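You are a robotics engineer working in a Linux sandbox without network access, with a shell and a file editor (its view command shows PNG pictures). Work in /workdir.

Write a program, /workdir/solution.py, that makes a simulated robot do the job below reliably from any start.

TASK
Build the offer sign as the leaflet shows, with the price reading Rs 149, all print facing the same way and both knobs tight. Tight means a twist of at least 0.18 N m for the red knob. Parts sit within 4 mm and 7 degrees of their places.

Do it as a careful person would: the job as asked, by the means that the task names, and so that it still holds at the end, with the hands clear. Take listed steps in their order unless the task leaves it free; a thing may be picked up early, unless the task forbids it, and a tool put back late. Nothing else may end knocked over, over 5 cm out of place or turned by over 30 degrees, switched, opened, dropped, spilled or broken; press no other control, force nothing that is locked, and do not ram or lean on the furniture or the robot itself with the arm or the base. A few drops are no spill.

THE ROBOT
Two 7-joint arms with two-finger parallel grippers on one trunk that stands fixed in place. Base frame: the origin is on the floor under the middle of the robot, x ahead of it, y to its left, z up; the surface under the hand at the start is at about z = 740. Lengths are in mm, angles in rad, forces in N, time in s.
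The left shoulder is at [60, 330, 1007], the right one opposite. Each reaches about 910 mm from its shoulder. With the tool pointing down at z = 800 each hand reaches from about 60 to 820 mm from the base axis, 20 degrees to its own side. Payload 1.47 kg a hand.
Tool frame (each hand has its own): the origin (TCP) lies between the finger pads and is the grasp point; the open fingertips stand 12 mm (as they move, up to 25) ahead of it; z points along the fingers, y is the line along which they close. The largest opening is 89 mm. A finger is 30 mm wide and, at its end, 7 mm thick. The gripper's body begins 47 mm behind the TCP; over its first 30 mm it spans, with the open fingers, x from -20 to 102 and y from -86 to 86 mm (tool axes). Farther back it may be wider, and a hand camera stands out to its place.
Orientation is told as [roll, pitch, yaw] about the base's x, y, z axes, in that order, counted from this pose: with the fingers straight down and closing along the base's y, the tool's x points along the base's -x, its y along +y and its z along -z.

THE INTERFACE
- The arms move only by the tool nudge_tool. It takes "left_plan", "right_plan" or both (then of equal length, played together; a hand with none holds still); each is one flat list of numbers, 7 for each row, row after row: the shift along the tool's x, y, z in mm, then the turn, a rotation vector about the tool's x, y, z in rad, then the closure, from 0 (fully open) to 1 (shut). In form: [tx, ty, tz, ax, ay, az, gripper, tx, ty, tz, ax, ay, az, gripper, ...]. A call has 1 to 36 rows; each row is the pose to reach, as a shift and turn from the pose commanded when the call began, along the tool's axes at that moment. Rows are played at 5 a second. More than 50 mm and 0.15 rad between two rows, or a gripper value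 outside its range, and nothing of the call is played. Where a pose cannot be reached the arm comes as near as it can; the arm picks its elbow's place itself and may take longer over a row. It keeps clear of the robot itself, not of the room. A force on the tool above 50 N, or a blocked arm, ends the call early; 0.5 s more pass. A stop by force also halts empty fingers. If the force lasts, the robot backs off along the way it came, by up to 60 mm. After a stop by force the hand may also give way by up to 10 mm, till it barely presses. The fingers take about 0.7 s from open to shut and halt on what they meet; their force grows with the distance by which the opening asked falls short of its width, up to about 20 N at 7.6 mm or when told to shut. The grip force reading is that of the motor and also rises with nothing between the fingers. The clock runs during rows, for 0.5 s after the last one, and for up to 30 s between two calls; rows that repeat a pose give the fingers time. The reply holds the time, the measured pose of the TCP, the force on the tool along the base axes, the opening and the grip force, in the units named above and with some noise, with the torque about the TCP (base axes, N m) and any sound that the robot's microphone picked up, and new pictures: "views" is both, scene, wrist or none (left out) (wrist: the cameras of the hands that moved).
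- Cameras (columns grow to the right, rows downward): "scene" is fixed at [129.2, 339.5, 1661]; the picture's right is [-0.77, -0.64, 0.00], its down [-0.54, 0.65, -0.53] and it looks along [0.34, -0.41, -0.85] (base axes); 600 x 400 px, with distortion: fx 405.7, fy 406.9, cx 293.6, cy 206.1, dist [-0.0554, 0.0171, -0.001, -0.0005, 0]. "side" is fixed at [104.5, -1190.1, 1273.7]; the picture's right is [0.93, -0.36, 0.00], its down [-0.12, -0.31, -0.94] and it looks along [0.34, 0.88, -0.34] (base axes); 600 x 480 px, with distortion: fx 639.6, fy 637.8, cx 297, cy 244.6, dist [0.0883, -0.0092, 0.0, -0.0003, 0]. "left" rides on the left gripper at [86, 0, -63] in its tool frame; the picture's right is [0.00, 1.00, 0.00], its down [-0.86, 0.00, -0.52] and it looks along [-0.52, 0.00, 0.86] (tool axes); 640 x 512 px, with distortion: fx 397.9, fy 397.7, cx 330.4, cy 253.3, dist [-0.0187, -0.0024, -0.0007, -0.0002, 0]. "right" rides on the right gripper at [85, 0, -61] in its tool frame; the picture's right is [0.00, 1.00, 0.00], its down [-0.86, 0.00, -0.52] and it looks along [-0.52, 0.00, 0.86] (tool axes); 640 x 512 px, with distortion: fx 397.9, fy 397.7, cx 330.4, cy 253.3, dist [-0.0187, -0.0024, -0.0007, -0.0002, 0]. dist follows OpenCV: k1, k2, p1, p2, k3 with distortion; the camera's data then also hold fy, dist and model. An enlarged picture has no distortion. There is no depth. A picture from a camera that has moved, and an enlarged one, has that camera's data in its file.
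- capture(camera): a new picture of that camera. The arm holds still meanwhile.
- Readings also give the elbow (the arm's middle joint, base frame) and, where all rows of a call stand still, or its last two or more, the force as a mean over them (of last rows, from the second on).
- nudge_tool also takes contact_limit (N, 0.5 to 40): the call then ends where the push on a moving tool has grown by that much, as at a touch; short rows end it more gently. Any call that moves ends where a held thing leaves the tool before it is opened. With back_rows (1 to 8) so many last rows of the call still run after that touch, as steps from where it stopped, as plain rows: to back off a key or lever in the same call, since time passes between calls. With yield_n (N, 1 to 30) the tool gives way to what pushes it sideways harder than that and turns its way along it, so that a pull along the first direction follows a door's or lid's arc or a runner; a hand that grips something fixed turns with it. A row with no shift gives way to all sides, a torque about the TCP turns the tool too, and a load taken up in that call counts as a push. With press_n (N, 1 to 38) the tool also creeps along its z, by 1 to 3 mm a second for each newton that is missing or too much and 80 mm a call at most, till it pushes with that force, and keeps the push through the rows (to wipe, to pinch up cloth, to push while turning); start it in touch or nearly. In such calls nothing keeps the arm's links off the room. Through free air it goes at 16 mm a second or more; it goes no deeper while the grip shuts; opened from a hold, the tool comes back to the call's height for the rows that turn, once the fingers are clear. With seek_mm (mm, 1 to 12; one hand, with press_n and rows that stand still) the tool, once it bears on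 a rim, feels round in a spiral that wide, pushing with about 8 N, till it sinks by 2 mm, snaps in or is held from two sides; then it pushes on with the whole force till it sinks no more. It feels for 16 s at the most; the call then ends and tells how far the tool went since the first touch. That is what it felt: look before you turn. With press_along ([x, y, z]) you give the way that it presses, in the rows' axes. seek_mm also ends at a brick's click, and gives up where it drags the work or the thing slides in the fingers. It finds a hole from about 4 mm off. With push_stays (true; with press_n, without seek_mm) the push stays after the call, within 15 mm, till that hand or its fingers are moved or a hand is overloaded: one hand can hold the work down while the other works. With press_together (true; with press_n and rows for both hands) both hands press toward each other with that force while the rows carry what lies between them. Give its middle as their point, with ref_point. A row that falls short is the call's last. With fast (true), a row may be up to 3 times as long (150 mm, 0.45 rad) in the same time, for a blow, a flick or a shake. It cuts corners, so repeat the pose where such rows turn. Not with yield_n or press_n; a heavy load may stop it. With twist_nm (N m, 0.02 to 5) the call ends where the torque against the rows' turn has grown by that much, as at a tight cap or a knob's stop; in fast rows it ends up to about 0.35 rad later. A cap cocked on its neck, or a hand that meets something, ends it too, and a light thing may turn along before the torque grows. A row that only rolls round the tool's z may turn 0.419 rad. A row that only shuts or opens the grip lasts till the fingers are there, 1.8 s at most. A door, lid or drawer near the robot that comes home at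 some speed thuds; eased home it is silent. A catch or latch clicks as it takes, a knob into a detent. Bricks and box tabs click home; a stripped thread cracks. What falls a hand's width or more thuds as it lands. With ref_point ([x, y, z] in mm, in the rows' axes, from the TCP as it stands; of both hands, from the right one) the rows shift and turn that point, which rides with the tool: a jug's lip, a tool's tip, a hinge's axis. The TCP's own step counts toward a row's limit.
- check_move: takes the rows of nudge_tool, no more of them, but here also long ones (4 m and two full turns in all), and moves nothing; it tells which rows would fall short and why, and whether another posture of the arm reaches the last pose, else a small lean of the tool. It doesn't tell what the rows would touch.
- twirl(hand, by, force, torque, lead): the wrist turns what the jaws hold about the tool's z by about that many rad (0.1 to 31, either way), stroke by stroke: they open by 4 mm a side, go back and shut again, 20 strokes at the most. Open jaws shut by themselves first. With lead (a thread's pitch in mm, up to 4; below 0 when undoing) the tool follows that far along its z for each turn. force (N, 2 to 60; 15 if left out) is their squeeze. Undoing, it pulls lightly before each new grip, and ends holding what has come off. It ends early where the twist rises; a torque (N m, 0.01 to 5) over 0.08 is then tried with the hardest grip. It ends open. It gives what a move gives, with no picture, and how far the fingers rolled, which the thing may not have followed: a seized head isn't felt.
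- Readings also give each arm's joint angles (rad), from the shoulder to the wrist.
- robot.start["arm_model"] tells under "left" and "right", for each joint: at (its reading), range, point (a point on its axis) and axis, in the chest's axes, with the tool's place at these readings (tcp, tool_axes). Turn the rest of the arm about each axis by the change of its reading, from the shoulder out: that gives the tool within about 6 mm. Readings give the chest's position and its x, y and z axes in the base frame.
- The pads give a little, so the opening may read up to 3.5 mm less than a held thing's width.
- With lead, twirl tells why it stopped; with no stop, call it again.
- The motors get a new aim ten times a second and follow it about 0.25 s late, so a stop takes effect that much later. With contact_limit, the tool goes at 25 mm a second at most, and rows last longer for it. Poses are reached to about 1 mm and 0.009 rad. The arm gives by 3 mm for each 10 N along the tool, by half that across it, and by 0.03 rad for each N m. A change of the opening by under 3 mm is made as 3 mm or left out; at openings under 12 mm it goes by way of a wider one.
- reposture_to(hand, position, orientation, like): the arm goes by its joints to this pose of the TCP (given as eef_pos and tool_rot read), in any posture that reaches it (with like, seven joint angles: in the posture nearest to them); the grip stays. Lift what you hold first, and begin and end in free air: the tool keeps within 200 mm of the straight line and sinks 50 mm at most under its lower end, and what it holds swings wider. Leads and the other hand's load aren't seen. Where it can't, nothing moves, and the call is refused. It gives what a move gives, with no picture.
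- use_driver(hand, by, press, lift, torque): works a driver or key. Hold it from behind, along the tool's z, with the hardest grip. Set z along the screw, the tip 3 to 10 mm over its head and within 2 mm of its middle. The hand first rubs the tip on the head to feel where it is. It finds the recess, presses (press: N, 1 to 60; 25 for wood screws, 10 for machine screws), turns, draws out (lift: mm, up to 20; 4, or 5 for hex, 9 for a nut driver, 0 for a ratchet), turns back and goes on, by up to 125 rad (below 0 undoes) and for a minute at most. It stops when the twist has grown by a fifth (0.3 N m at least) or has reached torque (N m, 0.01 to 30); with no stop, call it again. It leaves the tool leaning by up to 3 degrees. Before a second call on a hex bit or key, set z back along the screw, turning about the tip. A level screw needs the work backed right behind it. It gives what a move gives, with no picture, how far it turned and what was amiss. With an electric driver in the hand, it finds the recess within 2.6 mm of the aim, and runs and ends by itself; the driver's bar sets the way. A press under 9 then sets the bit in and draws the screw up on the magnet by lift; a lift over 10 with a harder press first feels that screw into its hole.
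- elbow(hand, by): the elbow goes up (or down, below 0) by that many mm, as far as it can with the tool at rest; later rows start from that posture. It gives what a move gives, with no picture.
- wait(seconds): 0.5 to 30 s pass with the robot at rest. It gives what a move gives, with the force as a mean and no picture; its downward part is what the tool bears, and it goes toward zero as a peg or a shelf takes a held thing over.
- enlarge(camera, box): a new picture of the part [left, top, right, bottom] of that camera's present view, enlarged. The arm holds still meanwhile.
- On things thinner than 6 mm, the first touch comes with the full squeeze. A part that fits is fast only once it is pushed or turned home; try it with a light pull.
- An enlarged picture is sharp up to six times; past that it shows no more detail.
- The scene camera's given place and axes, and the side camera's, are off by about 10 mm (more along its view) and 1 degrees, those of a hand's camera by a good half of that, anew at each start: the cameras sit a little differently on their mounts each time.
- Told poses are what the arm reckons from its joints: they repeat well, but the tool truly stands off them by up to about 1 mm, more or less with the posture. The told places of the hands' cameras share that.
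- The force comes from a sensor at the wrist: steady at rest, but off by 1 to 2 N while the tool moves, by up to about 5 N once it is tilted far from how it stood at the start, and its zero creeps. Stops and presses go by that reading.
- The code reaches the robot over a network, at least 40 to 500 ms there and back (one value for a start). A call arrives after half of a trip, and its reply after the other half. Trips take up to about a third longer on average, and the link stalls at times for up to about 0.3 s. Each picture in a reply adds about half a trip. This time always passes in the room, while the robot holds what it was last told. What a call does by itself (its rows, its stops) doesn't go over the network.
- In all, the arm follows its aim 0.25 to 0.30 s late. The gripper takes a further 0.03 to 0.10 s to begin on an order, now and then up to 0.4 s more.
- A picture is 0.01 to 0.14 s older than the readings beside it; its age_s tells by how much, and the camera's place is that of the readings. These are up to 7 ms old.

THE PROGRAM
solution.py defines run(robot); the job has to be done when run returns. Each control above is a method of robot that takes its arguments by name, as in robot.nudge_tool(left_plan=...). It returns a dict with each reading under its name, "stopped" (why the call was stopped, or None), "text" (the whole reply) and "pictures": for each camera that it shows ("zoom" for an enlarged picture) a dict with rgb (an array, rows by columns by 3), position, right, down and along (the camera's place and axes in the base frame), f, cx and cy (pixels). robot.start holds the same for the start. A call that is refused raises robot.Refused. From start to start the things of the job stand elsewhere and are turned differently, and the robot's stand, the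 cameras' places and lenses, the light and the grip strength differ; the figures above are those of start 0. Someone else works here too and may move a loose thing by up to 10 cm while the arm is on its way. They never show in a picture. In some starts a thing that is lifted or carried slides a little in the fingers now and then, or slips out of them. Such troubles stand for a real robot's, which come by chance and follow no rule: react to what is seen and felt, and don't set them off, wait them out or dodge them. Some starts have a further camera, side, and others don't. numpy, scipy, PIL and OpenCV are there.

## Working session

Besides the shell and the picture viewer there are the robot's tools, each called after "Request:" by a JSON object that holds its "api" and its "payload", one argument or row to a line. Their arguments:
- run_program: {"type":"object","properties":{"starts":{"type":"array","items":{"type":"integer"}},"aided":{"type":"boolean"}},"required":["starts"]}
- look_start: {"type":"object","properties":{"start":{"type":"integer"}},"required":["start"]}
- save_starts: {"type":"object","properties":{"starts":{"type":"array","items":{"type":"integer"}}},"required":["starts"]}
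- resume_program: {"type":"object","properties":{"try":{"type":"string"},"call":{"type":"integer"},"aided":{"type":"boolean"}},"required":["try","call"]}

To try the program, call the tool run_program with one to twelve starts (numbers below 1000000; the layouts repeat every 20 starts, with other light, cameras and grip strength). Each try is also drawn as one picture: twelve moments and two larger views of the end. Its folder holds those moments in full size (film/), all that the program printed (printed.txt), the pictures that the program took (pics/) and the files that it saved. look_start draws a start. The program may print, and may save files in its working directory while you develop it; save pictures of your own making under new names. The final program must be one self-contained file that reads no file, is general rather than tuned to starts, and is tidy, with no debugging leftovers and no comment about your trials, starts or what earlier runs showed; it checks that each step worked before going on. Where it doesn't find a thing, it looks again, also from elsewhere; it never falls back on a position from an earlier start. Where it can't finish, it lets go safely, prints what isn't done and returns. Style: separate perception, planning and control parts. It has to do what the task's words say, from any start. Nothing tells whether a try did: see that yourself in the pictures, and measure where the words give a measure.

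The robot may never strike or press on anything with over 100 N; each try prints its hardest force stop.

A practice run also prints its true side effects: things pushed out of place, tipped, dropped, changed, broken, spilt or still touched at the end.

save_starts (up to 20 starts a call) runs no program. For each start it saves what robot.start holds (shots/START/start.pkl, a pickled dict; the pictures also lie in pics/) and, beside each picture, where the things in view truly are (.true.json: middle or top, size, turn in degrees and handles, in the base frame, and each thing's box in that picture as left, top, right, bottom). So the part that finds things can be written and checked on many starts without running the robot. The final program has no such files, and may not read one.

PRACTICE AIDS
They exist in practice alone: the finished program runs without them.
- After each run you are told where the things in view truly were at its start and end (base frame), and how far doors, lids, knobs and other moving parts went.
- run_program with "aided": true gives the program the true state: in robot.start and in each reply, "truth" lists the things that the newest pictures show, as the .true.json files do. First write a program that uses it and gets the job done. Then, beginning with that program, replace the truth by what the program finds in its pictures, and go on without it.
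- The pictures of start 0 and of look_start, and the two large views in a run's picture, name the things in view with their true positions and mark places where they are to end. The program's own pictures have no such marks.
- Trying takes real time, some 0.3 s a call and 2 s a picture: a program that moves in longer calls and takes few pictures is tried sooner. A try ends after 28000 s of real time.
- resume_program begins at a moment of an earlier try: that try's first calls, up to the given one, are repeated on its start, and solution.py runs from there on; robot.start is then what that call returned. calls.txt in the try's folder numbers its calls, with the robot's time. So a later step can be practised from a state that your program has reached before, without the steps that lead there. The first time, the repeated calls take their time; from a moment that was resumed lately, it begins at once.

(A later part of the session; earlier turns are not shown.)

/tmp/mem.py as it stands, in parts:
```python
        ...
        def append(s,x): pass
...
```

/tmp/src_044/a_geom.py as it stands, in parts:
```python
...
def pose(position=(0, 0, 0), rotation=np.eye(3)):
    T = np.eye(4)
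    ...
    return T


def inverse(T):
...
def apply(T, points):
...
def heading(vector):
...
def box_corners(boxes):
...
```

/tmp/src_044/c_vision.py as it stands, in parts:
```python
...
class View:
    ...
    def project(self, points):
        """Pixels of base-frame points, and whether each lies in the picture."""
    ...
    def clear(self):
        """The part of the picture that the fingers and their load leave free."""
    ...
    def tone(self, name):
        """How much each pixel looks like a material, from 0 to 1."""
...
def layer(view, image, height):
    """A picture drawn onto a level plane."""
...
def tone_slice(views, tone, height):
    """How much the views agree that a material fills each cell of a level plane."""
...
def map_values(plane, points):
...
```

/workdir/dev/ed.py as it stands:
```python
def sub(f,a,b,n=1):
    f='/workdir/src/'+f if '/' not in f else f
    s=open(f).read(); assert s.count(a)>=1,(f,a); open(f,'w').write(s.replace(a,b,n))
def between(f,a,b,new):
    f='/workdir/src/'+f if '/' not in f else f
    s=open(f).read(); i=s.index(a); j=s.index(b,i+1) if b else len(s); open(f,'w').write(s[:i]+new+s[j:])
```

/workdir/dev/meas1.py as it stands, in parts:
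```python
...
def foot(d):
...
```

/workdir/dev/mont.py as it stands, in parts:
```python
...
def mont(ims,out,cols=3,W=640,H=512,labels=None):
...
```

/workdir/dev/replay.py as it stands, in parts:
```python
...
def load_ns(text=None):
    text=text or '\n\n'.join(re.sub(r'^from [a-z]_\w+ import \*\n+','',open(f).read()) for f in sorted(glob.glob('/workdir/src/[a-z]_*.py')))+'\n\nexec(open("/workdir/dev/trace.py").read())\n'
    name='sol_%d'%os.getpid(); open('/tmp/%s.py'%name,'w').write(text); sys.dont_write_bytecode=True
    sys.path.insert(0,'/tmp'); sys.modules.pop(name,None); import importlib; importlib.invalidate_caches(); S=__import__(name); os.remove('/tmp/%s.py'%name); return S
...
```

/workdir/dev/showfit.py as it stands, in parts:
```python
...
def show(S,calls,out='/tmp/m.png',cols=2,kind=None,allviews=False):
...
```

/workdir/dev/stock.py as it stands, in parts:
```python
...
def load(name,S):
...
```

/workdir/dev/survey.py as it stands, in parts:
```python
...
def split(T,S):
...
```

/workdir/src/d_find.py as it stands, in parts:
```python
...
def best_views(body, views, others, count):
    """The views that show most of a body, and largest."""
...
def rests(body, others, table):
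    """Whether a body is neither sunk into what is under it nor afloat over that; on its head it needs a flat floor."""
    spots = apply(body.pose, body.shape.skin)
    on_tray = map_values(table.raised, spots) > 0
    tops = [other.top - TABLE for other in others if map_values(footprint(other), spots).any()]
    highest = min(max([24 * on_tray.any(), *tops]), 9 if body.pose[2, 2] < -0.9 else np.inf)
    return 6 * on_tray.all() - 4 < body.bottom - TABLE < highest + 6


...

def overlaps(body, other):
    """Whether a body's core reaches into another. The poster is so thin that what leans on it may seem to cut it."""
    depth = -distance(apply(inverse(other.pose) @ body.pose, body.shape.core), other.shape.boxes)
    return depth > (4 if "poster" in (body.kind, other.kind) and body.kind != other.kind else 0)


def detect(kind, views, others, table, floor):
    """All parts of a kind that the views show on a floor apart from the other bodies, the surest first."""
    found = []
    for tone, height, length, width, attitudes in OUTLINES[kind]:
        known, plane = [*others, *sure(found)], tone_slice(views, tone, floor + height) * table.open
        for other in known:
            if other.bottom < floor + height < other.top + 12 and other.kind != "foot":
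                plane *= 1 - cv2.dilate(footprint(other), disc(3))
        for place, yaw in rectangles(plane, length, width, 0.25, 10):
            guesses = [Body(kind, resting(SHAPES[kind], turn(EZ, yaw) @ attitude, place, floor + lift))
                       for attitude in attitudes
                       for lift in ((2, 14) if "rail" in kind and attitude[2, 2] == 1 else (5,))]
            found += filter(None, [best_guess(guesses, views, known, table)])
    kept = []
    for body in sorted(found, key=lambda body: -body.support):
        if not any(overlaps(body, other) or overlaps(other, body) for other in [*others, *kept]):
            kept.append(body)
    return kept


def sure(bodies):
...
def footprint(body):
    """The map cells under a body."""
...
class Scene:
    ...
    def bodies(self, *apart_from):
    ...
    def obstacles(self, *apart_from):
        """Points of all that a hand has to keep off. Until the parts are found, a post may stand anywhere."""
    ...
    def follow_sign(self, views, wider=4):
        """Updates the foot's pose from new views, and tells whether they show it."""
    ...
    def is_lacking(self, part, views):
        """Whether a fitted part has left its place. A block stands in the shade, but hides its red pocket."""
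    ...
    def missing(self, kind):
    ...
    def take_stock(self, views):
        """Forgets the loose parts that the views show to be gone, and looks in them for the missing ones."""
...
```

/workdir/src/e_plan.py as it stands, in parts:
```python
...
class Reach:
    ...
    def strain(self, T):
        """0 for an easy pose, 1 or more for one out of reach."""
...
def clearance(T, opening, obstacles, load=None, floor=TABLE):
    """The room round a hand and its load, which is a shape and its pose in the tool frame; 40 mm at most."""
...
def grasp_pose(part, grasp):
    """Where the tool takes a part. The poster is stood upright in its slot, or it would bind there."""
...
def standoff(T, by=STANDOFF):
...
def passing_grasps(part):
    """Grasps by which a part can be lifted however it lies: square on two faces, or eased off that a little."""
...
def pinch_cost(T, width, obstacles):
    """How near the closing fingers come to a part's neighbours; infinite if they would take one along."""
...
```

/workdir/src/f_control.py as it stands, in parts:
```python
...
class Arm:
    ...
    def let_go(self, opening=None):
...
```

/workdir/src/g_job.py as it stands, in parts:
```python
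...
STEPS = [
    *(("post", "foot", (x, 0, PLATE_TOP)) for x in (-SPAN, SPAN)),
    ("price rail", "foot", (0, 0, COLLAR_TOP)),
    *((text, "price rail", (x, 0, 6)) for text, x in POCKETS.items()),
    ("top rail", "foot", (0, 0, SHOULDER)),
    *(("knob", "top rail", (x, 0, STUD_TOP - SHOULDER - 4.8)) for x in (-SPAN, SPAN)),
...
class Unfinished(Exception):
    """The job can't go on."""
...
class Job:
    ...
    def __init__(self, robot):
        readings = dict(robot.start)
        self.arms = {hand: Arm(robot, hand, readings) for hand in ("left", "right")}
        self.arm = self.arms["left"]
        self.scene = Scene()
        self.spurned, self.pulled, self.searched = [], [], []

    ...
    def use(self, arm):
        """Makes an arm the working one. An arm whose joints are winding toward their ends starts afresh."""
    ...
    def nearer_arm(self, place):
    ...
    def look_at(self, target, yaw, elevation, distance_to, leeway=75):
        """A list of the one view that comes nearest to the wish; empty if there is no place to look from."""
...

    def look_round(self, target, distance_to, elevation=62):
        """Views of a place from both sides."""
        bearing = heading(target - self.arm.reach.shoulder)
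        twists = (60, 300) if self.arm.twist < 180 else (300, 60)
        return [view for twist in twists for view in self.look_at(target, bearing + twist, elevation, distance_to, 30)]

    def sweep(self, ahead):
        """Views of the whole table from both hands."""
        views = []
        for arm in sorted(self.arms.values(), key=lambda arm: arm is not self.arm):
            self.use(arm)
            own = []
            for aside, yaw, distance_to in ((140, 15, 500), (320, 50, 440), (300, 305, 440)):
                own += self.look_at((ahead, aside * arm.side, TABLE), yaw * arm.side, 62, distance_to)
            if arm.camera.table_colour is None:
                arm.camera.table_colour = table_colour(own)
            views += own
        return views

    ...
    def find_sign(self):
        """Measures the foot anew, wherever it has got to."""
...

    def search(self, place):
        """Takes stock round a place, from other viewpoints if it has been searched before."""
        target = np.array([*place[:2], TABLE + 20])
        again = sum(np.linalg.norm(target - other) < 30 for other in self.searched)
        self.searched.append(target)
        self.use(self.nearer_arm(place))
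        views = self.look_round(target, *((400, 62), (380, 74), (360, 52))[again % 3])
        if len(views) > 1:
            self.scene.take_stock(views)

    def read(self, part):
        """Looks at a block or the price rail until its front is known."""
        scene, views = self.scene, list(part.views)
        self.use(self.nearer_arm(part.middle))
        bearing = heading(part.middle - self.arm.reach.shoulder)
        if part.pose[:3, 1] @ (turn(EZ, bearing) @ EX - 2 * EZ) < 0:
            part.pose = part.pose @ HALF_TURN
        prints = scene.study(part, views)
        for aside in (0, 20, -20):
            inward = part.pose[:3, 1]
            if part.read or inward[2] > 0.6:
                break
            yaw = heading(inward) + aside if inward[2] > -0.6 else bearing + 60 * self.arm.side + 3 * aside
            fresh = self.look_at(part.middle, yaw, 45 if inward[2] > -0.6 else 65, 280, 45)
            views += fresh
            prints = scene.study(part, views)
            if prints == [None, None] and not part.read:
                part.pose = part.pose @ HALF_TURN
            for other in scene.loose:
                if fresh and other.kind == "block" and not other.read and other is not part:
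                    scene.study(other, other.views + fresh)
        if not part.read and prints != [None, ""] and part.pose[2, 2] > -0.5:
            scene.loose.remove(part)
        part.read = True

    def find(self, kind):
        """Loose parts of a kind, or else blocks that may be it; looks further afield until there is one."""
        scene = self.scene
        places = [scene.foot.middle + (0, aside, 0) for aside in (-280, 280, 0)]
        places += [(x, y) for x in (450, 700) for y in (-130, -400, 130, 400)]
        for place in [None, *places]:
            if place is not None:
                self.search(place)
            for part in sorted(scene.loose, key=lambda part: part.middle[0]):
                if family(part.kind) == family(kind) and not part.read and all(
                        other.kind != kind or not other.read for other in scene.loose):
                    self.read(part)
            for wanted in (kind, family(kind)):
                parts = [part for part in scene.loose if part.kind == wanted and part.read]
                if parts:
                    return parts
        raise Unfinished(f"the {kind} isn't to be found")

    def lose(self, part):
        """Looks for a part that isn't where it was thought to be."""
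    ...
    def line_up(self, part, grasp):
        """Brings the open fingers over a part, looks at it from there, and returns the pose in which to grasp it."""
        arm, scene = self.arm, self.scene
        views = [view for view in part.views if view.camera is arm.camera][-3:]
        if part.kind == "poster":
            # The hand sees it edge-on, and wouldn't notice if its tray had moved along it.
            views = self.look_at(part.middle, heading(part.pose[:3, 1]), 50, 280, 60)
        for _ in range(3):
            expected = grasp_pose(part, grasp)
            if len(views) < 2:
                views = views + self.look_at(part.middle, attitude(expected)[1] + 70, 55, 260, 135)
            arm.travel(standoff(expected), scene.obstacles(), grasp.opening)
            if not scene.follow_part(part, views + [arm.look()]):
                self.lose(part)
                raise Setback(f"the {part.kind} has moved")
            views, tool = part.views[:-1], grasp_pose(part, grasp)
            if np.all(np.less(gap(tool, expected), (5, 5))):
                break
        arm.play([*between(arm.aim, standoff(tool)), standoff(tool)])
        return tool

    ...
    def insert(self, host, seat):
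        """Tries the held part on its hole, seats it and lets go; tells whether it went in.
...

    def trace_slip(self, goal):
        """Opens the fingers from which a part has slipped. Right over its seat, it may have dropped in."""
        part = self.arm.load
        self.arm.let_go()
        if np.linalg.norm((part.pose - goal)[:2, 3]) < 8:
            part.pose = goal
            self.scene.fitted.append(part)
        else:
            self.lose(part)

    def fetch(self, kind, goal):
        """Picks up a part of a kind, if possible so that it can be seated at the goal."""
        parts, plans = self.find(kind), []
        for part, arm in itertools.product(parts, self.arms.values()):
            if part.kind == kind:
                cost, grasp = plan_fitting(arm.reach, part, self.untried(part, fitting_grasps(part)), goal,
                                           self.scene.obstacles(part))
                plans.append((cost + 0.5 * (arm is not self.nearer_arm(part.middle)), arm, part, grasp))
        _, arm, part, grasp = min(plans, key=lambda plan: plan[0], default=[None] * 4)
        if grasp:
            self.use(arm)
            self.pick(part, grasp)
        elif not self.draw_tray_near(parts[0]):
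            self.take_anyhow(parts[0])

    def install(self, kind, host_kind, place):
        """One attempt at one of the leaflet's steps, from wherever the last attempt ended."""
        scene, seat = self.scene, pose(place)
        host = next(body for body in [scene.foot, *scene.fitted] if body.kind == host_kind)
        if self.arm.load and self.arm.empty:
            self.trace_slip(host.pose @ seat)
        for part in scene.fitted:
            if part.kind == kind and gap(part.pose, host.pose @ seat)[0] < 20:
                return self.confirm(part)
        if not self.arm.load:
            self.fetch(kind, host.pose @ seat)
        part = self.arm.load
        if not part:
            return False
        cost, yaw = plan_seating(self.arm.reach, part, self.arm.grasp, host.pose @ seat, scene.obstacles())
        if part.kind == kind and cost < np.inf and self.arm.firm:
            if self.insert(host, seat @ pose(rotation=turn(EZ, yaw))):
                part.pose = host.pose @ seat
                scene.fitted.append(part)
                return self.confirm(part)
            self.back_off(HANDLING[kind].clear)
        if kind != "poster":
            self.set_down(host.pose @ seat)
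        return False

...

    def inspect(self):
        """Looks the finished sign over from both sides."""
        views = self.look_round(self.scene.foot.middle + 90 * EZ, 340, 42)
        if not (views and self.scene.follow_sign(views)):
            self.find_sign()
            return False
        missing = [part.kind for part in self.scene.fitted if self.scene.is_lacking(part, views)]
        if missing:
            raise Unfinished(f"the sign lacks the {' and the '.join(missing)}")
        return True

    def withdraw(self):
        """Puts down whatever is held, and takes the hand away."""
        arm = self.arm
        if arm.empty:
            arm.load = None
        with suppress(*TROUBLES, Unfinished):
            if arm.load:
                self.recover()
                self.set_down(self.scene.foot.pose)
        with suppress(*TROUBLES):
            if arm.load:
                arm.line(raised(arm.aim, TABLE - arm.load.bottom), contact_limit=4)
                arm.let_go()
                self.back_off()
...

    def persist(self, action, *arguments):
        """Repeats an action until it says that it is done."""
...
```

```bash
cd /workdir; cat > /tmp/e2.py <<'EOF'
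import sys; sys.path.insert(0,'/workdir/dev')
from ed import *
between('g_job.py','''    def trace_slip(self, goal):''','''    def fetch(''','''    def trace_slip(self, goal):
        """Opens the fingers from which a part has slipped, and looks for it. Over its seat, it may have dropped in."""
        part = self.arm.load
        self.arm.let_go()
        if np.linalg.norm((part.pose - goal)[:2, 3]) < 8:
            part.pose = goal
            self.scene.fitted.append(part)
        for _ in range(3):
            if self.scene.missing(part.kind):
                self.search(part.middle)

    def lacking(self):
        """Looks the sign over from both sides; returns the parts that have left it, or None if it doesn't show."""
        views = self.look_round(self.scene.foot.middle + 90 * EZ, 340, 42)
        if views and self.scene.follow_sign(views):
            return [part for part in self.scene.fitted if self.scene.is_lacking(part, views)]
        self.find_sign()
        return None

    def check_price(self):
        """Puts back any block that has been knocked out."""
        for part in self.lacking() or []:
            if part.kind in POCKETS:
                self.scene.fitted.remove(part)
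        for step in STEPS:
            if step[0] in POCKETS and all(part.kind != step[0] for part in self.scene.fitted):
                self.persist(self.install, *step)

''')
sub('g_job.py','''        if not self.arm.load:
            self.fetch(kind, host.pose @ seat)
''','''        if not self.arm.load:
            if kind == "top rail":
                self.check_price()
            self.fetch(kind, host.pose @ seat)
''')
between('g_job.py','''    def inspect(self):''','''    def withdraw''','''    def inspect(self):
        lacking = self.lacking()
        if lacking:
            raise Unfinished(f"the sign lacks the {' and the '.join(part.kind for part in lacking)}")
        return lacking is not None

''')
EOF
python /tmp/e2.py; cat dev/replay.py | head -60; cat dev/pics.py
```

```text
"""replay(run, upto, old): runs the current src (or the run's own sol.py) against recorded replies; returns the module."""
import os,sys,pickle,glob,re,cv2,numpy as np
os.environ['REPLAY']='1'
class End(BaseException): pass
def load_ns(text=None):
    text=text or '\n\n'.join(re.sub(r'^from [a-z]_\w+ import \*\n+','',open(f).read()) for f in sorted(glob.glob('/workdir/src/[a-z]_*.py')))+'\n\nexec(open("/workdir/dev/trace.py").read())\n'
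    name='sol_%d'%os.getpid(); open('/tmp/%s.py'%name,'w').write(text); sys.dont_write_bytecode=True
    sys.path.insert(0,'/tmp'); sys.modules.pop(name,None); import importlib; importlib.invalidate_caches(); S=__import__(name); os.remove('/tmp/%s.py'%name); return S
def replay(d,upto=10**9,S=None,old=False,hook=None):
    if not os.path.isdir(d): d=sorted(glob.glob('/workdir/runs/*'+d))[-1]
    start,log=pickle.load(open(d+'/rec.pkl','rb')); S=S or load_ns(old and open(d+'/sol.py').read())
    if hook: hook(S)
    class R:
        class Refused(Exception): pass
        i=0
        def __getattr__(s,n):
            def c(**k):
                if s.i>=min(upto,len(log)): raise End
                m,_,q=log[s.i]; s.i+=1
                if m!=n: print('diverged at',s.i,m,n); raise End
                return {**q,'pictures':{a:{**p,'rgb':cv2.imdecode(p['rgb'],1)} for a,p in q['pictures'].items()}}
            return c
    r=R(); r.start=start; S.job=S.Job(S._Rec(r))
    try: S.job.build()
    except End: pass
    except S.Unfinished as e: print('unfinished',e)
    return S
def load_snap(clock,S=None):
    S=S or load_ns(); u=S._Unp(open('/workdir/dev/snaps/%s.pkl'%clock,'rb')); u.robot=None
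    where,state=u.load(); job=S.Job.__new__(S.Job); job.__dict__.update(state); return S,job
"""pics.py run call,call,... [cols] [W]: montage of the recorded pictures taken at these call numbers (1-based as in the trace)"""
import sys,pickle,cv2; sys.path.insert(0,'/workdir/dev')
from mont import mont
start,log=pickle.load(open('/workdir/runs/%s/rec.pkl'%sys.argv[1],'rb'))
calls=[int(a) for a in sys.argv[2].split(',')]; ims=[]
for c in calls:
    while not log[c-1][2]['pictures']: c-=1
    ims.append(cv2.imdecode(list(log[c-1][2]['pictures'].values())[0]['rgb'],1))
W=int(sys.argv[4]) if len(sys.argv)>4 else 640
mont(ims,'/tmp/m.png',int(sys.argv[3]) if len(sys.argv)>3 else 2,W,W*4//5,labels=calls)
```

```bash
cd /workdir; cat > dev/show_stock.py <<'EOF'
"""show_stock.py name x y z [half] ...: crops of the stock's views round a point"""
import sys; sys.path.insert(0,'/workdir/dev')
from stock import *
from mont import mont
S=load_ns(); ims=[]; labels=[]
for a in sys.argv[1:]:
    n,x,y,z,h=a.split(','); sc,views,reach=load(n,S); p=np.array([x,y,z],float)
    for v in views:
        px,_=v.project(p[None]); r=float(h)*v.focal/np.linalg.norm(p-v.pose[:3,3])
        M=np.array([[160/r,0,160-160/r*px[0,0]],[0,160/r,160-160/r*px[0,1]]])
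        ims.append(cv2.warpAffine(np.uint8(v.image),M,(320,320),flags=cv2.INTER_CUBIC)); labels.append(n)
mont(ims,'/tmp/m.png',4,320,320,labels=labels)
EOF
OMP_NUM_THREADS=1 python dev/show_stock.py 240_76,539,-19,773,110 236_515,520,0,760,130 242_375,511,25,762,140 232_282,464,42,750,80 242_396,511,25,762,140 242_387,511,25,762,140; cat dev/mont.py
```

```text
import sys,pickle,numpy as np
from PIL import Image,ImageDraw
def mont(ims,out,cols=3,W=640,H=512,labels=None):
    rows=(len(ims)+cols-1)//cols
    M=Image.new('RGB',(W*cols,H*rows))
    for i,im in enumerate(ims):
        if not isinstance(im,Image.Image): im=Image.fromarray(np.ascontiguousarray(im))
        im=im.copy(); im.thumbnail((W,H))
        if labels: ImageDraw.Draw(im).text((3,3),str(labels[i]),fill=(255,255,0))
        M.paste(im,((i%cols)*W,(i//cols)*H))
    M.save(out)
def pic(e): return list(e[2]['pictures'].values())[0]
if __name__=='__main__':
    L=pickle.load(open(sys.argv[1],'rb')); tags=sys.argv[2].split(',')
    idx=[i for i,e in enumerate(L) if e[0] in tags]
    rot=len(sys.argv)>4
    mont([pic(L[i])['rgb'][::-1,::-1] if rot else pic(L[i])['rgb'] for i in idx],sys.argv[3],labels=idx)
```

View /tmp/m.png

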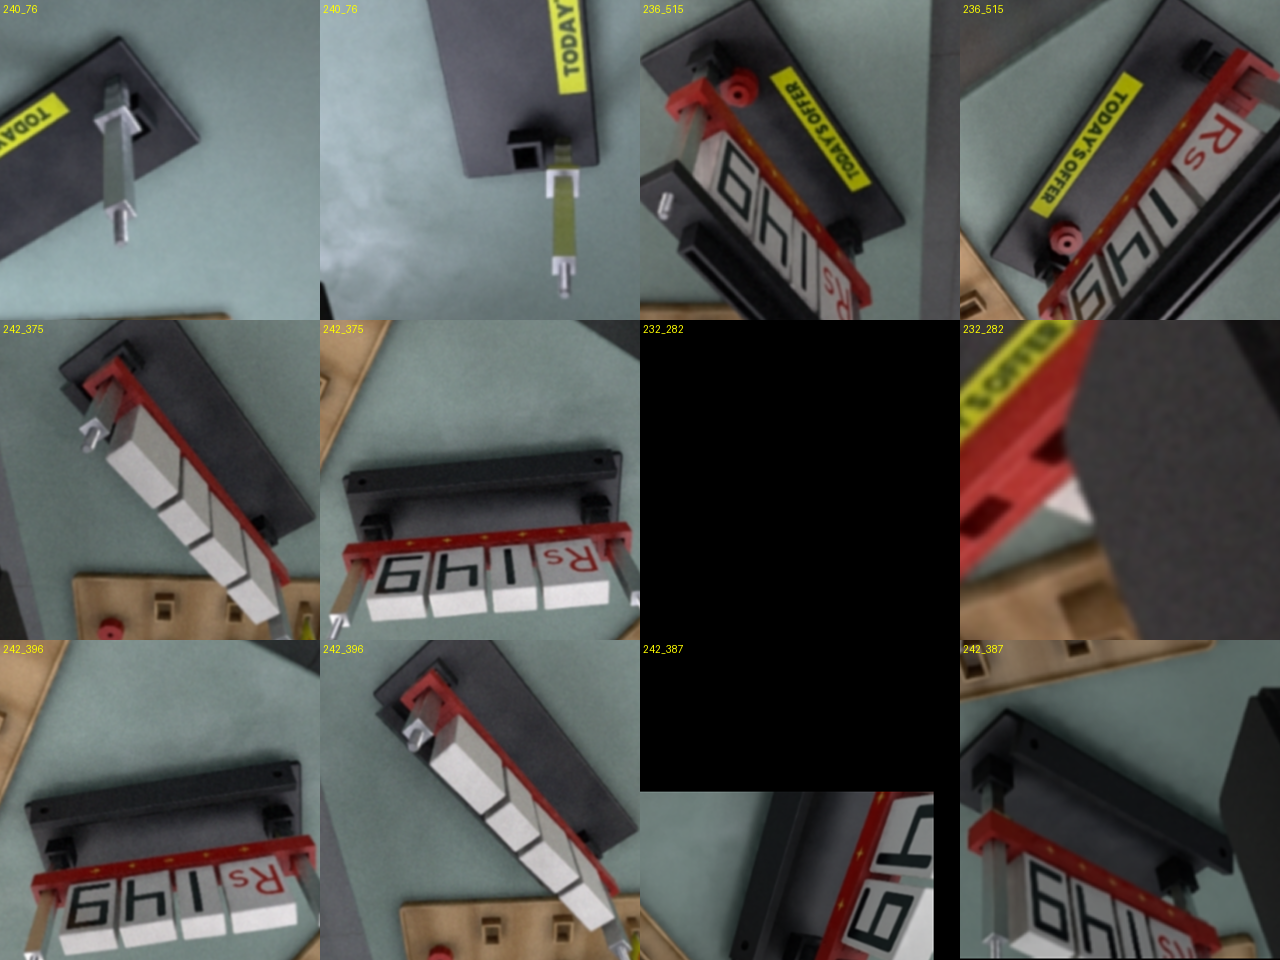

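```bash
cd /workdir; cat > /tmp/d1.py <<'EOF'
import sys; sys.path.insert(0,'/workdir/dev')
from stock import *
S=load_ns()
bg=S.best_guess
def best_guess(g,v,o,t):
    r=bg(g,v,o,t); print('    guess',S._f(g[0]),'nviews',len(S.best_views(g[0],v,o,4)),'->',r and S._f(r)+' s%.2f'%r.support); return r
S.best_guess=best_guess
rs=S.rests
def rests(b,o,t):
    r=rs(b,o,t); print('       rests',S._f(b),'%.2f'%b.support,'bottom %.1f'%(b.bottom-740),r); return r
S.rests=rests
for n,kind in [a.split(',') for a in sys.argv[1:]]:
    sc,views,reach=load(n,S); print(n,[S._f(b) for b in sc.bodies() if b.kind in (kind,'foot')])
    for floor in S.FLOORS[:2]:
        print('  floor',floor); print('  =',[S._f(b) for b in S.detect(kind,views,sc.bodies(),sc.table,floor)])
EOF
OMP_NUM_THREADS=1 python /tmp/d1.py 240_76,post 236_515,knob 2>&1 | cut -c1-170 | head -60
```

```text
240_76 ['foot@[439.5, -46.3, 757.0] y-147 l0']
  floor 740.0
    guess post@[500.0, -275.0, 822.5] y0 l0 nviews 0 -> None
       rests post@[369.0, 179.0, 822.5] y0 l0 0.74 bottom 5.0 True
       rests post@[369.8, 180.2, 822.7] y81 l0 0.58 bottom 5.2 True
       rests post@[367.8, 178.1, 822.3] y13 l0 0.52 bottom 4.7 True
       rests post@[369.0, 179.0, 822.6] y0 l0 0.74 bottom 5.0 True
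       rests post@[369.1, 179.2, 822.6] y88 l0 0.72 bottom 5.0 True
       rests post@[368.7, 179.0, 822.5] y5 l0 0.63 bottom 5.0 True
    guess post@[370.0, 177.5, 822.5] y0 l0 nviews 2 -> post@[369.0, 179.0, 822.6] y0 l0 s0.74
    guess post@[420.0, -277.5, 822.5] y0 l0 nviews 0 -> None
    guess post@[790.0, -222.5, 822.5] y0 l0 nviews 1 -> None
       rests post@[759.1, 95.1, 823.3] y9 l19 0.43 bottom 7.8 False
       rests post@[758.6, 95.6, 821.4] y19 l17 0.39 bottom 5.5 True
       rests post@[760.4, 93.6, 822.1] y55 l17 0.36 bottom 5.7 True
       rests post@[758.3, 95.3, 821.6] y18 l20 0.45 bottom 6.7 False
       rests post@[760.8, 93.8, 822.3] y54 l17 0.37 bottom 6.1 False
    guess post@[757.5, 92.5, 822.5] y0 l0 nviews 2 -> None
    guess post@[777.5, -162.5, 822.5] y0 l0 nviews 1 -> None
    guess post@[435.0, -280.0, 822.5] y0 l0 nviews 1 -> None
    guess post@[290.0, -327.5, 822.5] y0 l0 nviews 1 -> None
    guess post@[790.0, -60.0, 822.5] y0 l0 nviews 1 -> None
    guess post@[765.0, 47.5, 822.5] y0 l0 nviews 2 -> None
    guess post@[405.0, -357.5, 754.2] y-90 l92 nviews 0 -> None
    guess post@[270.0, 5.0, 754.2] y-90 l92 nviews 1 -> None
    guess post@[270.0, -390.0, 754.2] y-90 l92 nviews 1 -> None
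    guess post@[405.0, -287.5, 754.2] y-95 l92 nviews 0 -> None
    guess post@[447.5, -420.0, 754.2] y180 l92 nviews 0 -> None
    guess post@[265.0, -62.5, 754.2] y-95 l92 nviews 1 -> None
    guess post@[490.0, -367.5, 754.2] y-90 l92 nviews 0 -> None
  = ['post@[369.0, 179.0, 822.6] y0 l0']
  floor 752.0
    guess post@[502.5, -275.0, 834.5] y0 l0 nviews 0 -> None
    guess post@[297.5, -305.0, 834.5] y0 l0 nviews 1 -> None
    guess post@[432.5, -277.5, 834.5] y0 l0 nviews 1 -> None
    guess post@[762.5, -160.0, 834.5] y0 l0 nviews 1 -> None
       rests post@[752.9, 92.7, 833.1] y18 l16 0.45 bottom 16.8 False
       rests post@[756.3, 98.0, 835.6] y52 l13 0.33 bottom 18.4 False
    guess post@[755.0, 90.0, 834.5] y0 l0 nviews 2 -> None
    guess post@[775.0, -217.5, 834.5] y0 l0 nviews 1 -> None
    guess post@[782.5, -47.5, 834.5] y0 l0 nviews 1 -> None
    guess post@[777.5, -27.5, 834.5] y0 l0 nviews 1 -> None
    guess post@[300.0, -287.5, 834.5] y0 l0 nviews 1 -> None
    guess post@[765.0, -175.0, 834.5] y0 l0 nviews 1 -> None
    guess post@[405.0, -332.5, 766.2] y-90 l92 nviews 0 -> None
    guess post@[270.0, 5.0, 766.2] y-90 l92 nviews 1 -> None
    guess post@[827.5, -225.0, 766.2] y-80 l92 nviews 1 -> None
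    guess post@[275.0, -335.0, 766.2] y-95 l92 nviews 1 -> None
    guess post@[272.5, -402.5, 766.2] y-90 l92 nviews 1 -> None
    guess post@[407.5, -265.0, 766.2] y-95 l92 nviews 0 -> None
       rests post@[819.2, -158.7, 769.9] y31 l86 0.47 bottom 16.4 False
       rests post@[819.5, -161.7, 770.3] y-143 l94 0.35 bottom 18.7 False
    guess post@[815.0, -157.5, 766.2] y-80 l92 nviews 1 -> None
    guess post@[407.5, -400.0, 766.2] y-90 l92 nviews 0 -> None
    guess post@[272.5, -62.5, 766.2] y-90 l92 nviews 1 -> None
    guess post@[272.5, 197.5, 766.2] y-95 l92 nviews 2 -> None
  = []
236_515 ['foot@[532.3, -4.5, 757.0] y-63 l0', 'knob@[518.4, -215.4, 754.5] y-2 l0']
  floor 740.0
       rests knob@[559.5, -71.0, 755.4] y1 l1 0.64 bottom 7.2 True
```

```bash
cd /workdir; cat > /tmp/e3.py <<'EOF'
import sys; sys.path.insert(0,'/workdir/dev')
from ed import *
between('c_vision.py','''    def clear(self):''','''    def tone(self''','''    def clear(self, bodies=()):
        """The part of the picture that the fingers, their load and some bodies leave free."""
        mask = np.ones(self.image.shape[:2], np.uint8)
        for _, T, boxes in self.screens + [(body, body.pose, body.shape.boxes) for body in bodies]:
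            for corners in box_corners(boxes + [[-2], [2]]):
                pixels = np.clip(self.project(apply(T, corners))[0], -3e3, 3e3)
                cv2.fillConvexPoly(mask, cv2.convexHull(pixels.astype(np.int32)), 0)
        return np.float32(mask)

''')
between('c_vision.py','''def tone_slice(''','''def rectangle_kernel''','''def tone_slice(views, tone, height, overhead=(), least=0):
    """How much the views agree that a material fills each cell of a level plane that enough of them see."""
    masks = [view.clear(overhead) for view in views]
    seen = sum(layer(view, mask, height) for view, mask in zip(views, masks))
    votes = sum(layer(view, mask * view.tone(tone), height) for view, mask in zip(views, masks))
    return (votes / (seen + 0.1)) ** 2 * (seen >= least)


''')
between('d_find.py','''        known, plane = [*others, *sure(found)]''','''        for other in known:''','''        known, overhead = [*others, *sure(found)], [other for other in others if other.bottom > floor + height]
        plane = tone_slice(views, tone, floor + height, overhead, 1.5) * table.open
''')
EOF
python /tmp/e3.py; OMP_NUM_THREADS=1 python /tmp/d1.py 240_76,post 236_515,knob 2>&1 | grep -v "nviews [01]" | cut -c1-170 | head -70
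```

```text
240_76 ['foot@[439.5, -46.3, 757.0] y-147 l0']
  floor 740.0
       rests post@[369.0, 179.0, 822.5] y0 l0 0.74 bottom 5.0 True
       rests post@[369.8, 180.2, 822.7] y81 l0 0.58 bottom 5.2 True
       rests post@[367.8, 178.1, 822.3] y13 l0 0.52 bottom 4.7 True
       rests post@[369.0, 179.0, 822.6] y0 l0 0.74 bottom 5.0 True
       rests post@[369.1, 179.2, 822.6] y88 l0 0.72 bottom 5.0 True
       rests post@[368.7, 179.0, 822.5] y5 l0 0.63 bottom 5.0 True
    guess post@[370.0, 177.5, 822.5] y0 l0 nviews 2 -> post@[369.0, 179.0, 822.6] y0 l0 s0.74
       rests post@[757.0, 94.8, 824.1] y19 l20 0.43 bottom 9.1 False
       rests post@[757.9, 96.6, 824.6] y2 l21 0.33 bottom 9.3 False
       rests post@[756.2, 98.9, 822.7] y52 l12 0.31 bottom 5.4 True
       rests post@[756.5, 99.0, 822.9] y52 l14 0.33 bottom 6.0 True
    guess post@[755.0, 90.0, 822.5] y0 l0 nviews 2 -> post@[756.5, 99.0, 822.9] y52 l14 s0.33
    guess post@[765.0, 47.5, 822.5] y0 l0 nviews 2 -> None
    guess post@[760.0, 65.0, 822.5] y0 l0 nviews 2 -> None
    guess post@[510.0, -40.0, 822.5] y0 l0 nviews 2 -> None
    guess post@[497.5, -215.0, 822.5] y0 l0 nviews 2 -> None
    guess post@[420.0, -210.0, 822.5] y0 l0 nviews 2 -> None
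    guess post@[777.5, -5.0, 822.5] y0 l0 nviews 2 -> None
       rests post@[512.2, 30.3, 828.5] y25 l0 0.87 bottom 11.0 True
       rests post@[512.0, 30.1, 825.8] y21 l1 0.65 bottom 8.1 True
       rests post@[512.3, 32.3, 826.8] y44 l0 0.59 bottom 9.3 True
       rests post@[512.2, 30.3, 828.4] y24 l0 0.87 bottom 10.9 True
       rests post@[512.2, 30.4, 829.1] y25 l0 0.86 bottom 11.6 True
       rests post@[512.3, 30.8, 828.8] y30 l0 0.84 bottom 11.3 True
    guess post@[515.0, 30.0, 822.5] y0 l0 nviews 2 -> post@[512.2, 30.3, 828.4] y24 l0 s0.87
  = ['post@[512.2, 30.3, 828.4] y24 l0', 'post@[369.0, 179.0, 822.6] y0 l0', 'post@[756.5, 99.0, 822.9] y52 l14']
  floor 752.0
       rests post@[748.6, 91.1, 836.6] y17 l20 0.45 bottom 21.5 False
       rests post@[750.7, 89.8, 832.5] y54 l16 0.33 bottom 15.9 False
    guess post@[750.0, 87.5, 834.5] y0 l0 nviews 2 -> None
       rests post@[772.4, -10.3, 835.8] y4 l21 0.34 bottom 20.8 False
       rests post@[776.0, -6.8, 837.0] y32 l12 0.30 bottom 19.6 False
    guess post@[772.5, -5.0, 834.5] y0 l0 nviews 2 -> None
    guess post@[757.5, 45.0, 834.5] y0 l0 nviews 2 -> None
    guess post@[755.0, 65.0, 834.5] y0 l0 nviews 2 -> None
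    guess post@[510.0, -32.5, 834.5] y0 l0 nviews 2 -> None
    guess post@[497.5, -215.0, 834.5] y0 l0 nviews 2 -> None
       rests post@[369.0, 179.3, 833.4] y0 l0 0.57 bottom 15.9 True
       rests post@[369.8, 180.2, 836.6] y82 l0 0.45 bottom 19.1 True
       rests post@[367.2, 177.6, 834.4] y17 l0 0.35 bottom 16.9 True
       rests post@[369.1, 179.3, 833.3] y0 l0 0.58 bottom 15.7 True
       rests post@[369.6, 180.0, 837.3] y83 l0 0.44 bottom 19.8 True
       rests post@[367.6, 177.9, 834.1] y15 l0 0.40 bottom 16.6 True
    guess post@[370.0, 177.5, 834.5] y0 l0 nviews 2 -> post@[369.1, 179.3, 833.3] y0 l0 s0.58
    guess post@[420.0, -210.0, 834.5] y0 l0 nviews 2 -> None
       rests post@[770.2, 17.1, 838.3] y-3 l10 0.38 bottom 20.7 False
    guess post@[767.5, 10.0, 834.5] y0 l0 nviews 2 -> None
       rests post@[512.1, 30.4, 829.5] y25 l0 0.86 bottom 11.9 True
       rests post@[512.0, 30.3, 829.4] y25 l0 0.86 bottom 11.9 True
       rests post@[512.0, 31.9, 835.6] y40 l0 0.55 bottom 18.0 True
       rests post@[512.2, 30.4, 829.2] y25 l0 0.86 bottom 11.7 True
       rests post@[512.1, 30.4, 829.2] y25 l0 0.86 bottom 11.7 True
       rests post@[512.3, 31.1, 834.3] y31 l0 0.72 bottom 16.8 True
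    guess post@[510.0, 32.5, 834.5] y0 l0 nviews 2 -> post@[512.2, 30.4, 829.2] y25 l0 s0.86
  = ['post@[512.2, 30.4, 829.2] y25 l0', 'post@[369.1, 179.3, 833.3] y0 l0']
236_515 ['foot@[532.3, -4.5, 757.0] y-63 l0', 'knob@[518.4, -215.4, 754.5] y-2 l0']
  floor 740.0
       rests knob@[559.5, -71.0, 755.4] y1 l1 0.64 bottom 7.2 True
       rests knob@[559.6, -71.0, 759.8] y4 l178 0.67 bottom 11.4 True
       rests knob@[559.5, -70.9, 755.5] y1 l2 0.67 bottom 7.2 True
       rests knob@[559.5, -70.9, 760.3] y5 l177 0.70 bottom 11.8 True
    guess knob@[557.5, -72.5, 753.0] y0 l0 nviews 2 -> knob@[559.5, -70.9, 755.5] y1 l2 s0.67
       rests knob@[556.3, -71.7, 759.4] y104 l92 0.58 bottom 5.1 True
       rests knob@[558.9, -70.8, 759.2] y104 l91 0.41 bottom 5.5 True
       rests knob@[556.1, -71.7, 759.6] y105 l92 0.59 bottom 5.4 True
       rests knob@[558.8, -71.1, 759.2] y103 l91 0.40 bottom 5.5 True
    guess knob@[555.0, -72.5, 758.2] y105 l89 nviews 2 -> knob@[556.1, -71.7, 759.6] y105 l92 s0.59
  = []
```

```bash
cd /workdir; cat > /tmp/e4.py <<'EOF'
import sys; sys.path.insert(0,'/workdir/dev')
from ed import *
s=open('/workdir/src/d_find.py').read()
i=s.index('def overlaps('); j=s.index('def detect(')
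ov=s[i:j]; s=s[:i]+s[j:]; i=s.index('def rests('); s=s[:i]+ov+s[i:]; open('/workdir/src/d_find.py','w').write(s)
sub('d_find.py','''    return 6 * on_tray.all() - 4 < body.bottom - TABLE < highest + 6
''','''    return (6 * on_tray.all() - 4 < body.bottom - TABLE < highest + 6
            and not any(overlaps(body, other) for other in others if other.kind == "foot"))
''')
between('g_job.py','''    def look_round(''','''    def sweep(''','''    def look_round(self, target, distance_to, elevation=62, aside=60):
        """Views of a place from both sides."""
        bearing = heading(target - self.arm.reach.shoulder)
        yaws = bearing + np.array([aside, -aside] if self.arm.twist < 180 else [-aside, aside])
        return [view for yaw in yaws for view in self.look_at(target, yaw, elevation, distance_to, 30)]

''')
between('g_job.py','''    def search(self, place):''','''    def read(''','''    def search(self, place, kind, rounds=3):
        """Takes stock round a place, and from more sides for as long as a part of the kind is missing."""
        views = []
        self.use(self.nearer_arm(place))
        for way in ((400, 62, 60), (370, 70, 125), (350, 55, 90))[:rounds]:
            views += self.look_round(np.array([*place[:2], TABLE + 20]), *way)
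            if len(views) > 1:
                self.scene.take_stock(views)
                if self.scene.missing(kind) < 1:
                    break

''')
sub('g_job.py','''        self.spurned, self.pulled, self.searched = [], [], []''','''        self.spurned, self.pulled = [], []''')
sub('g_job.py','''                self.search(place)
''','''                self.search(place, kind, 2)
''')
sub('g_job.py','''        self.search(part.middle)

    # ----- drawing''','''        self.search(part.middle, part.kind)

    # ----- drawing''')
sub('g_job.py','''        for _ in range(3):
            if self.scene.missing(part.kind):
                self.search(part.middle)
''','''        else:
            self.lose(part)
''')
EOF
python /tmp/e4.py; OMP_NUM_THREADS=1 timeout 560 python dev/t_stock.py 2>&1 | cut -c1-150
```

```text
232_260
     floor 0.0 top rail@[654.5, 100.0, 766.4] y81 l2 s0.85
     floor 0.0 block@[464.3, 42.7, 760.5] y34 l89 s0.67
   7.4s missing [] gone []
232_282
   6.0s missing ['block'] gone []
232_292
     floor 0.0 block@[464.8, 42.4, 750.7] y29 l89 s0.71
   1.6s missing [] gone []
233_261
     floor 0.0 block@[414.7, 59.3, 770.6] y-116 l8 s0.43
   1.2s missing [] gone []
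233_395
     floor 0.0 top rail@[399.6, 69.0, 752.4] y21 l0 s0.87
   4.6s missing [] gone []
233_75
     floor 0.0 post@[528.7, 71.9, 828.9] y27 l0 s0.84 | post@[513.8, 173.4, 823.3] y83 l0 s0.72
   2.1s missing [] gone []
236_167
     floor 0.0 post@[653.3, 91.0, 747.8] y-29 l93 s0.77
   2.1s missing [] gone []
236_461
     floor 0.0 top rail@[637.5, 289.1, 767.7] y175 l0 s0.80
   4.4s missing [] gone []
236_515
     floor 0.0 knob@[559.5, -70.9, 760.3] y5 l177 s0.70
   0.4s missing [] gone []
236_98
     floor 0.0 post@[619.7, 149.4, 748.0] y-163 l93 s0.70
   1.2s missing [] gone []
237_110
     floor 0.0 post@[566.5, 138.4, 817.7] y13 l0 s0.79
   0.9s missing [] gone []
237_151
     floor 0.0 post@[876.6, -160.5, 822.9] y67 l7 s0.34
   5.3s missing ['post'] gone []
237_161
     floor 0.0 post@[567.1, 137.3, 817.0] y14 l0 s0.79
   0.6s missing [] gone []
237_476
     floor 0.0 knob@[545.8, -177.0, 753.7] y3 l179 s0.82
   0.4s missing [] gone []
239_108
     floor 0.0 post@[458.1, 179.8, 817.3] y61 l0 s0.69
   0.8s missing [] gone []
239_232
     floor 0.0 block@[390.1, -172.0, 755.2] y85 l78 s0.66
   1.3s missing [] gone []
239_280
     floor 0.0 block@[424.1, 163.1, 751.6] y-98 l91 s0.75
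   1.2s missing [] gone []
239_324
     floor 0.0 block@[445.1, 159.0, 772.2] y42 l0 s0.90
   0.8s missing [] gone []
239_489
     floor 0.0 top rail@[547.2, 337.5, 767.2] y176 l0 s0.80
   4.2s missing [] gone []
240_76
     floor 0.0 post@[512.2, 30.4, 829.1] y25 l0 s0.86 | post@[369.0, 179.0, 822.6] y0 l0 s0.74
   2.0s missing [] gone []
241_244
     floor 0.0 price rail@[650.8, 460.2, 748.3] y163 l0 s0.96
     floor 0.0 top rail@[450.9, 413.7, 751.7] y90 l108 s0.37
     floor 12.0 top rail@[645.0, 262.3, 768.6] y179 l0 s0.67
   7.8s missing ['block'] gone []
241_346
     floor 0.0 block@[755.9, -100.5, 758.0] y-89 l79 s0.43
   2.4s missing ['block'] gone []
241_427
     floor 0.0 block@[506.7, -84.8, 749.4] y92 l90 s0.78
   2.3s missing ['block'] gone []
241_503
     floor 0.0 block@[549.5, -84.6, 771.6] y71 l0 s0.79
   1.6s missing ['block'] gone []
241_556
     floor 0.0 block@[701.9, -375.6, 779.1] y89 l0 s0.43
   1.5s missing [] gone []
241_649
     floor 0.0 top rail@[637.2, 263.6, 767.6] y0 l0 s0.74 | top rail@[455.9, 226.7, 754.7] y89 l170 s0.50
   3.7s missing [] gone []
241_672
     floor 0.0 top rail@[634.4, 261.4, 768.5] y175 l0 s0.83 | top rail@[458.2, 232.8, 759.9] y89 l73 s0.49
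   5.6s missing [] gone []
242_135
     floor 0.0 post@[638.8, 54.8, 754.3] y69 l83 s0.55
   2.0s missing [] gone []
242_375
   0.9s missing ['top rail'] gone []
242_387
     floor 0.0 top rail@[512.1, 20.7, 764.1] y124 l115 s0.75
   2.0s missing [] gone []
242_396
   0.9s missing ['top rail'] gone []
```

```bash
cd /workdir; python - <<'EOF'
import sys; sys.path.insert(0,'/workdir/dev')
from ed import *
sub('d_find.py','''    tops = [other.top - TABLE for other in others if map_values(footprint(other), spots).any()]
''','''    tops = [other.top - TABLE for other in others
            if other.bottom < body.bottom and map_values(footprint(other), spots).any()]
''')
EOF
cat > /tmp/d2.py <<'EOF'
import sys; sys.path.insert(0,'/workdir/dev')
from stock import *
S=load_ns(); sc,views,reach=load('242_387',S); sc.take_stock(views)
p=[b for b in sc.loose if b.kind=='top rail'][0]
loc=S.inverse(sc.foot.pose)@p.pose; print(np.round(loc,2), S.apply(loc,p.shape.corners).min(0).round(1),S.apply(loc,p.shape.corners).max(0).round(1))
ob=sc.obstacles(p); gs=[g for g in S.passing_grasps(p) if g]; print(len(gs))
rows=[]
for g in gs:
    T=S.grasp_pose(p,g); L=S.inverse(sc.foot.pose)@T
    rows.append((S.clearance(T,g.opening,ob),min(S.clearance(S.standoff(T,b),g.opening,ob) for b in (30,55)),S.pinch_cost(T,g.width,ob),[round(r.strain(T),2) for r in reach.values()],np.round(L[:3,3]),np.round(L[:3,2],2),np.round(L[:3,1],2),round(g.width),round(g.cost,1)))
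for r in sorted(rows,key=lambda r:-r[0])[:12]: print('%.1f %.1f %.1f'%r[:3],*r[3:])
EOF
OMP_NUM_THREADS=1 python /tmp/d2.py
```

```text
[[ -1.    -0.     0.01   4.64]
 [  0.     0.43   0.91 -53.44]
 [ -0.     0.91  -0.43  29.65]
 [ -0.     0.    -0.     1.  ]] [-108.4  -59.5   13.3] [117.7 -27.4  41.8]
42
-14.3 -11.3 0.0 [np.float64(0.99), 0] [-30. -41.  55.] [-0.   -0.09 -1.  ] [ 0.01  1.   -0.09] 10 7.0
-14.3 -11.3 0.0 [0, 0] [-30. -41.  55.] [-0.   -0.09 -1.  ] [-0.01 -1.    0.09] 10 7.0
-14.5 -12.4 0.0 [np.float64(1.03), 0] [  5. -41.  55.] [-0.   -0.09 -1.  ] [ 0.01  1.   -0.09] 10 5.8
-14.5 -12.4 0.0 [0, 0] [  5. -41.  55.] [-0.   -0.09 -1.  ] [-0.01 -1.    0.09] 10 5.8
-14.6 -12.3 0.0 [np.float64(1.06), 0] [ 40. -41.  55.] [-0.   -0.09 -1.  ] [ 0.01  1.   -0.09] 10 7.0
-14.6 -12.3 0.0 [0, 0] [ 40. -41.  55.] [-0.   -0.09 -1.  ] [-0.01 -1.    0.09] 10 7.0
-15.9 -16.0 0.0 [0, np.float64(0.72)] [-30. -36.  55.] [-0.   -0.43 -0.91] [-0.01 -0.91  0.43] 10 2.3
-15.9 -16.0 0.0 [np.float64(0.82), np.float64(0.72)] [-30. -36.  55.] [-0.   -0.43 -0.91] [ 0.01  0.91 -0.43] 10 2.3
-15.9 -16.1 0.0 [0, np.float64(0.72)] [-30. -36.  55.] [-0.   -0.43 -0.91] [-0.01 -0.91  0.43] 10 2.3
-15.9 -16.1 0.0 [np.float64(0.82), np.float64(0.72)] [-30. -36.  55.] [-0.   -0.43 -0.91] [ 0.01  0.91 -0.43] 10 2.3
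-15.9 -15.9 0.0 [np.float64(0.86), np.float64(0.68)] [  5. -36.  55.] [-0.   -0.43 -0.91] [ 0.01  0.91 -0.43] 10 1.1
-15.9 -15.9 0.0 [0, np.float64(0.68)] [  5. -36.  55.] [-0.   -0.43 -0.91] [-0.01 -0.91  0.43] 10 1.1
```

```bash
cd /workdir; cat dev/slips.py; OMP_NUM_THREADS=1 timeout 500 python dev/slips.py 30 2>&1 | cut -c1-200 | tail -40; ls runs/047_start182
```

```text
import re,glob,sys,collections
tot=collections.Counter()
for d in sorted(glob.glob('/workdir/runs/0[2-9]*')):
    if int(d.split('/')[-1][:3])<int(sys.argv[1]): continue
    try: L=open(d+'/trace.txt').read().split('\n')
    except FileNotFoundError: continue
    if 'survey' not in L[0]: continue
    held=None; ev=[]; tot['runs']+=1
    for l in L:
        m=re.search(r' pick (.+?)@',l)
        if m: cand=m.group(1); held=None
        if re.search(r'= set_fingers 0 ->',l) and 'cand' in dir(): held=cand; tot['picks']+=1
        elif '= set_fingers' in l or 'confirm' in l: held=None
        m=re.search(r'follow (.+?) s([\d.]+) .* d \[(.*?)\] \[(.*?)\]',l)
        if m and m.group(1)==held:
            dd=[float(x) for x in m.group(3).split()]; r=[float(x) for x in m.group(4).split()]
            if max(map(abs,dd))>2.5 or abs(r[1])>4: ev.append('%s %s s%s x%.0f z%.0f r%.0f'%(l.split()[0],held,m.group(2),dd[0],dd[2],r[1]))
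        if re.search('slipped|left the tool|leaves the tool|no longer',l) and '>>' not in l: ev.append(l.split()[0]+' OUT '+str(held))
    if ev: print(d.split('/')[-1],' | '.join(ev[:6])); tot['with']+=1
print(tot)
041_start100 360 Rs s0.86 x0 z6 r-0
041_start104 335 Rs s0.87 x-1 z5 r2
041_start107 223 post s0.82 x-0 z4 r1
041_start108 516 4 s0.86 x0 z5 r1 | 562 9 s0.83 x-1 z5 r3
041_start109 549 top rail s0.73 x1 z-3 r-2
041_start110 318 Rs s0.77 x0 z5 r0 | 381 1 s0.55 x5 z-4 r2 | 461 1 s0.50 x0 z3 r-2 | 488 1 s0.68 x-5 z4 r-2
041_start112 493 4 s0.73 x-2 z5 r2 | 547 9 s0.72 x0 z3 r-0 | 1325 OUT poster
041_start119 286 post s0.43 x3 z11 r5 | 294 post s0.58 x-1 z8 r-1 | 303 post s0.66 x1 z5 r-2 | 312 post s0.71 x0 z6 r-1 | 569 price rail s0.74 x1 z4 r-6 | 804 9 s0.76 x-1 z4 r2
042_start110 293 Rs s1.00 x0 z6 r-0
042_start123 251 OUT post | 468 1 s0.95 x-0 z4 r1
042_start125 497 9 s0.98 x0 z5 r-0 | 576 OUT top rail
042_start131 449 4 s0.94 x0 z5 r0 | 491 9 s0.89 x0 z4 r0
042_start136 224 post s0.89 x0 z3 r1
042_start137 239 OUT post | 525 4 s0.91 x0 z4 r1
043_start141 691 top rail s0.76 x0 z3 r-0
043_start147 253 price rail s0.61 x0 z-3 r0
043_start149 242 OUT post | 878 1 s0.91 x0 z3 r-0 | 1046 top rail s0.45 x0 z3 r-0
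044_start162 216 OUT post | 886 9 s0.96 x0 z4 r0
044_start169 300 price rail s0.84 x1 z3 r-4 | 650 top rail s0.66 x0 z-3 r-0
044_start171 483 4 s0.90 x0 z4 r-0 | 525 9 s0.78 x-0 z3 r1
044_start176 521 block s0.50 x0 z5 r1
044_start178 522 1 s0.48 x-0 z7 r1 | 661 4 s0.86 x0 z3 r0
044_start179 484 9 s1.00 x-0 z3 r1
049_start202 382 top rail s0.52 x-1 z14 r-0
049_start203 270 OUT top rail
049_start206 486 price rail s0.42 x-1 z3 r-6
049_start207 577 price rail s0.61 x0 z-4 r0 | 1028 price rail s0.59 x0 z5 r0 | 1120 price rail s0.98 x-0 z10 r-0 | 1201 price rail s0.63 x0 z8 r1 | 1274 price rail s0.54 x-0 z8 r-0
051_start232 230 post s0.74 x0 z3 r-0 | 252 post s0.66 x-0 z20 r0 | 470 OUT 1
051_start233 141 OUT post | 417 1 s0.99 x-3 z22 r2 | 652 OUT top rail
051_start234 295 post s0.37 x-1 z22 r1 | 591 OUT 1
051_start235 212 OUT post | 415 OUT 1 | 766 OUT top rail
051_start236 199 OUT post | 240 post s0.69 x0 z4 r0 | 275 post s0.99 x0 z7 r0 | 346 post s0.98 x3 z-2 r-8 | 659 4 s0.98 x0 z5 r-1 | 748 OUT top rail
051_start237 235 OUT post | 376 post s0.87 x-0 z3 r-0 | 811 OUT top rail | 853 OUT knob | 1714 knob s0.40 x-0 z1 r-10
051_start238 233 OUT post | 391 post s0.95 x0 z5 r0 | 586 OUT Rs
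051_start239 233 OUT post | 456 OUT Rs | 957 OUT top rail
051_start240 165 OUT post
051_start241 481 OUT price rail | 668 OUT 1 | 1157 9 s0.99 x0 z8 r0 | 1208 OUT top rail | 1253 OUT top rail
051_start242 199 OUT post | 204 post s0.40 x-1 z28 r1 | 246 OUT post | 568 OUT 9 | 613 OUT top rail
051_start243 173 OUT post | 453 OUT 9
Counter({'picks': 1229, 'runs': 104, 'with': 47})
calls.txt
film
film.png
pics
printed.txt
solution.py
```

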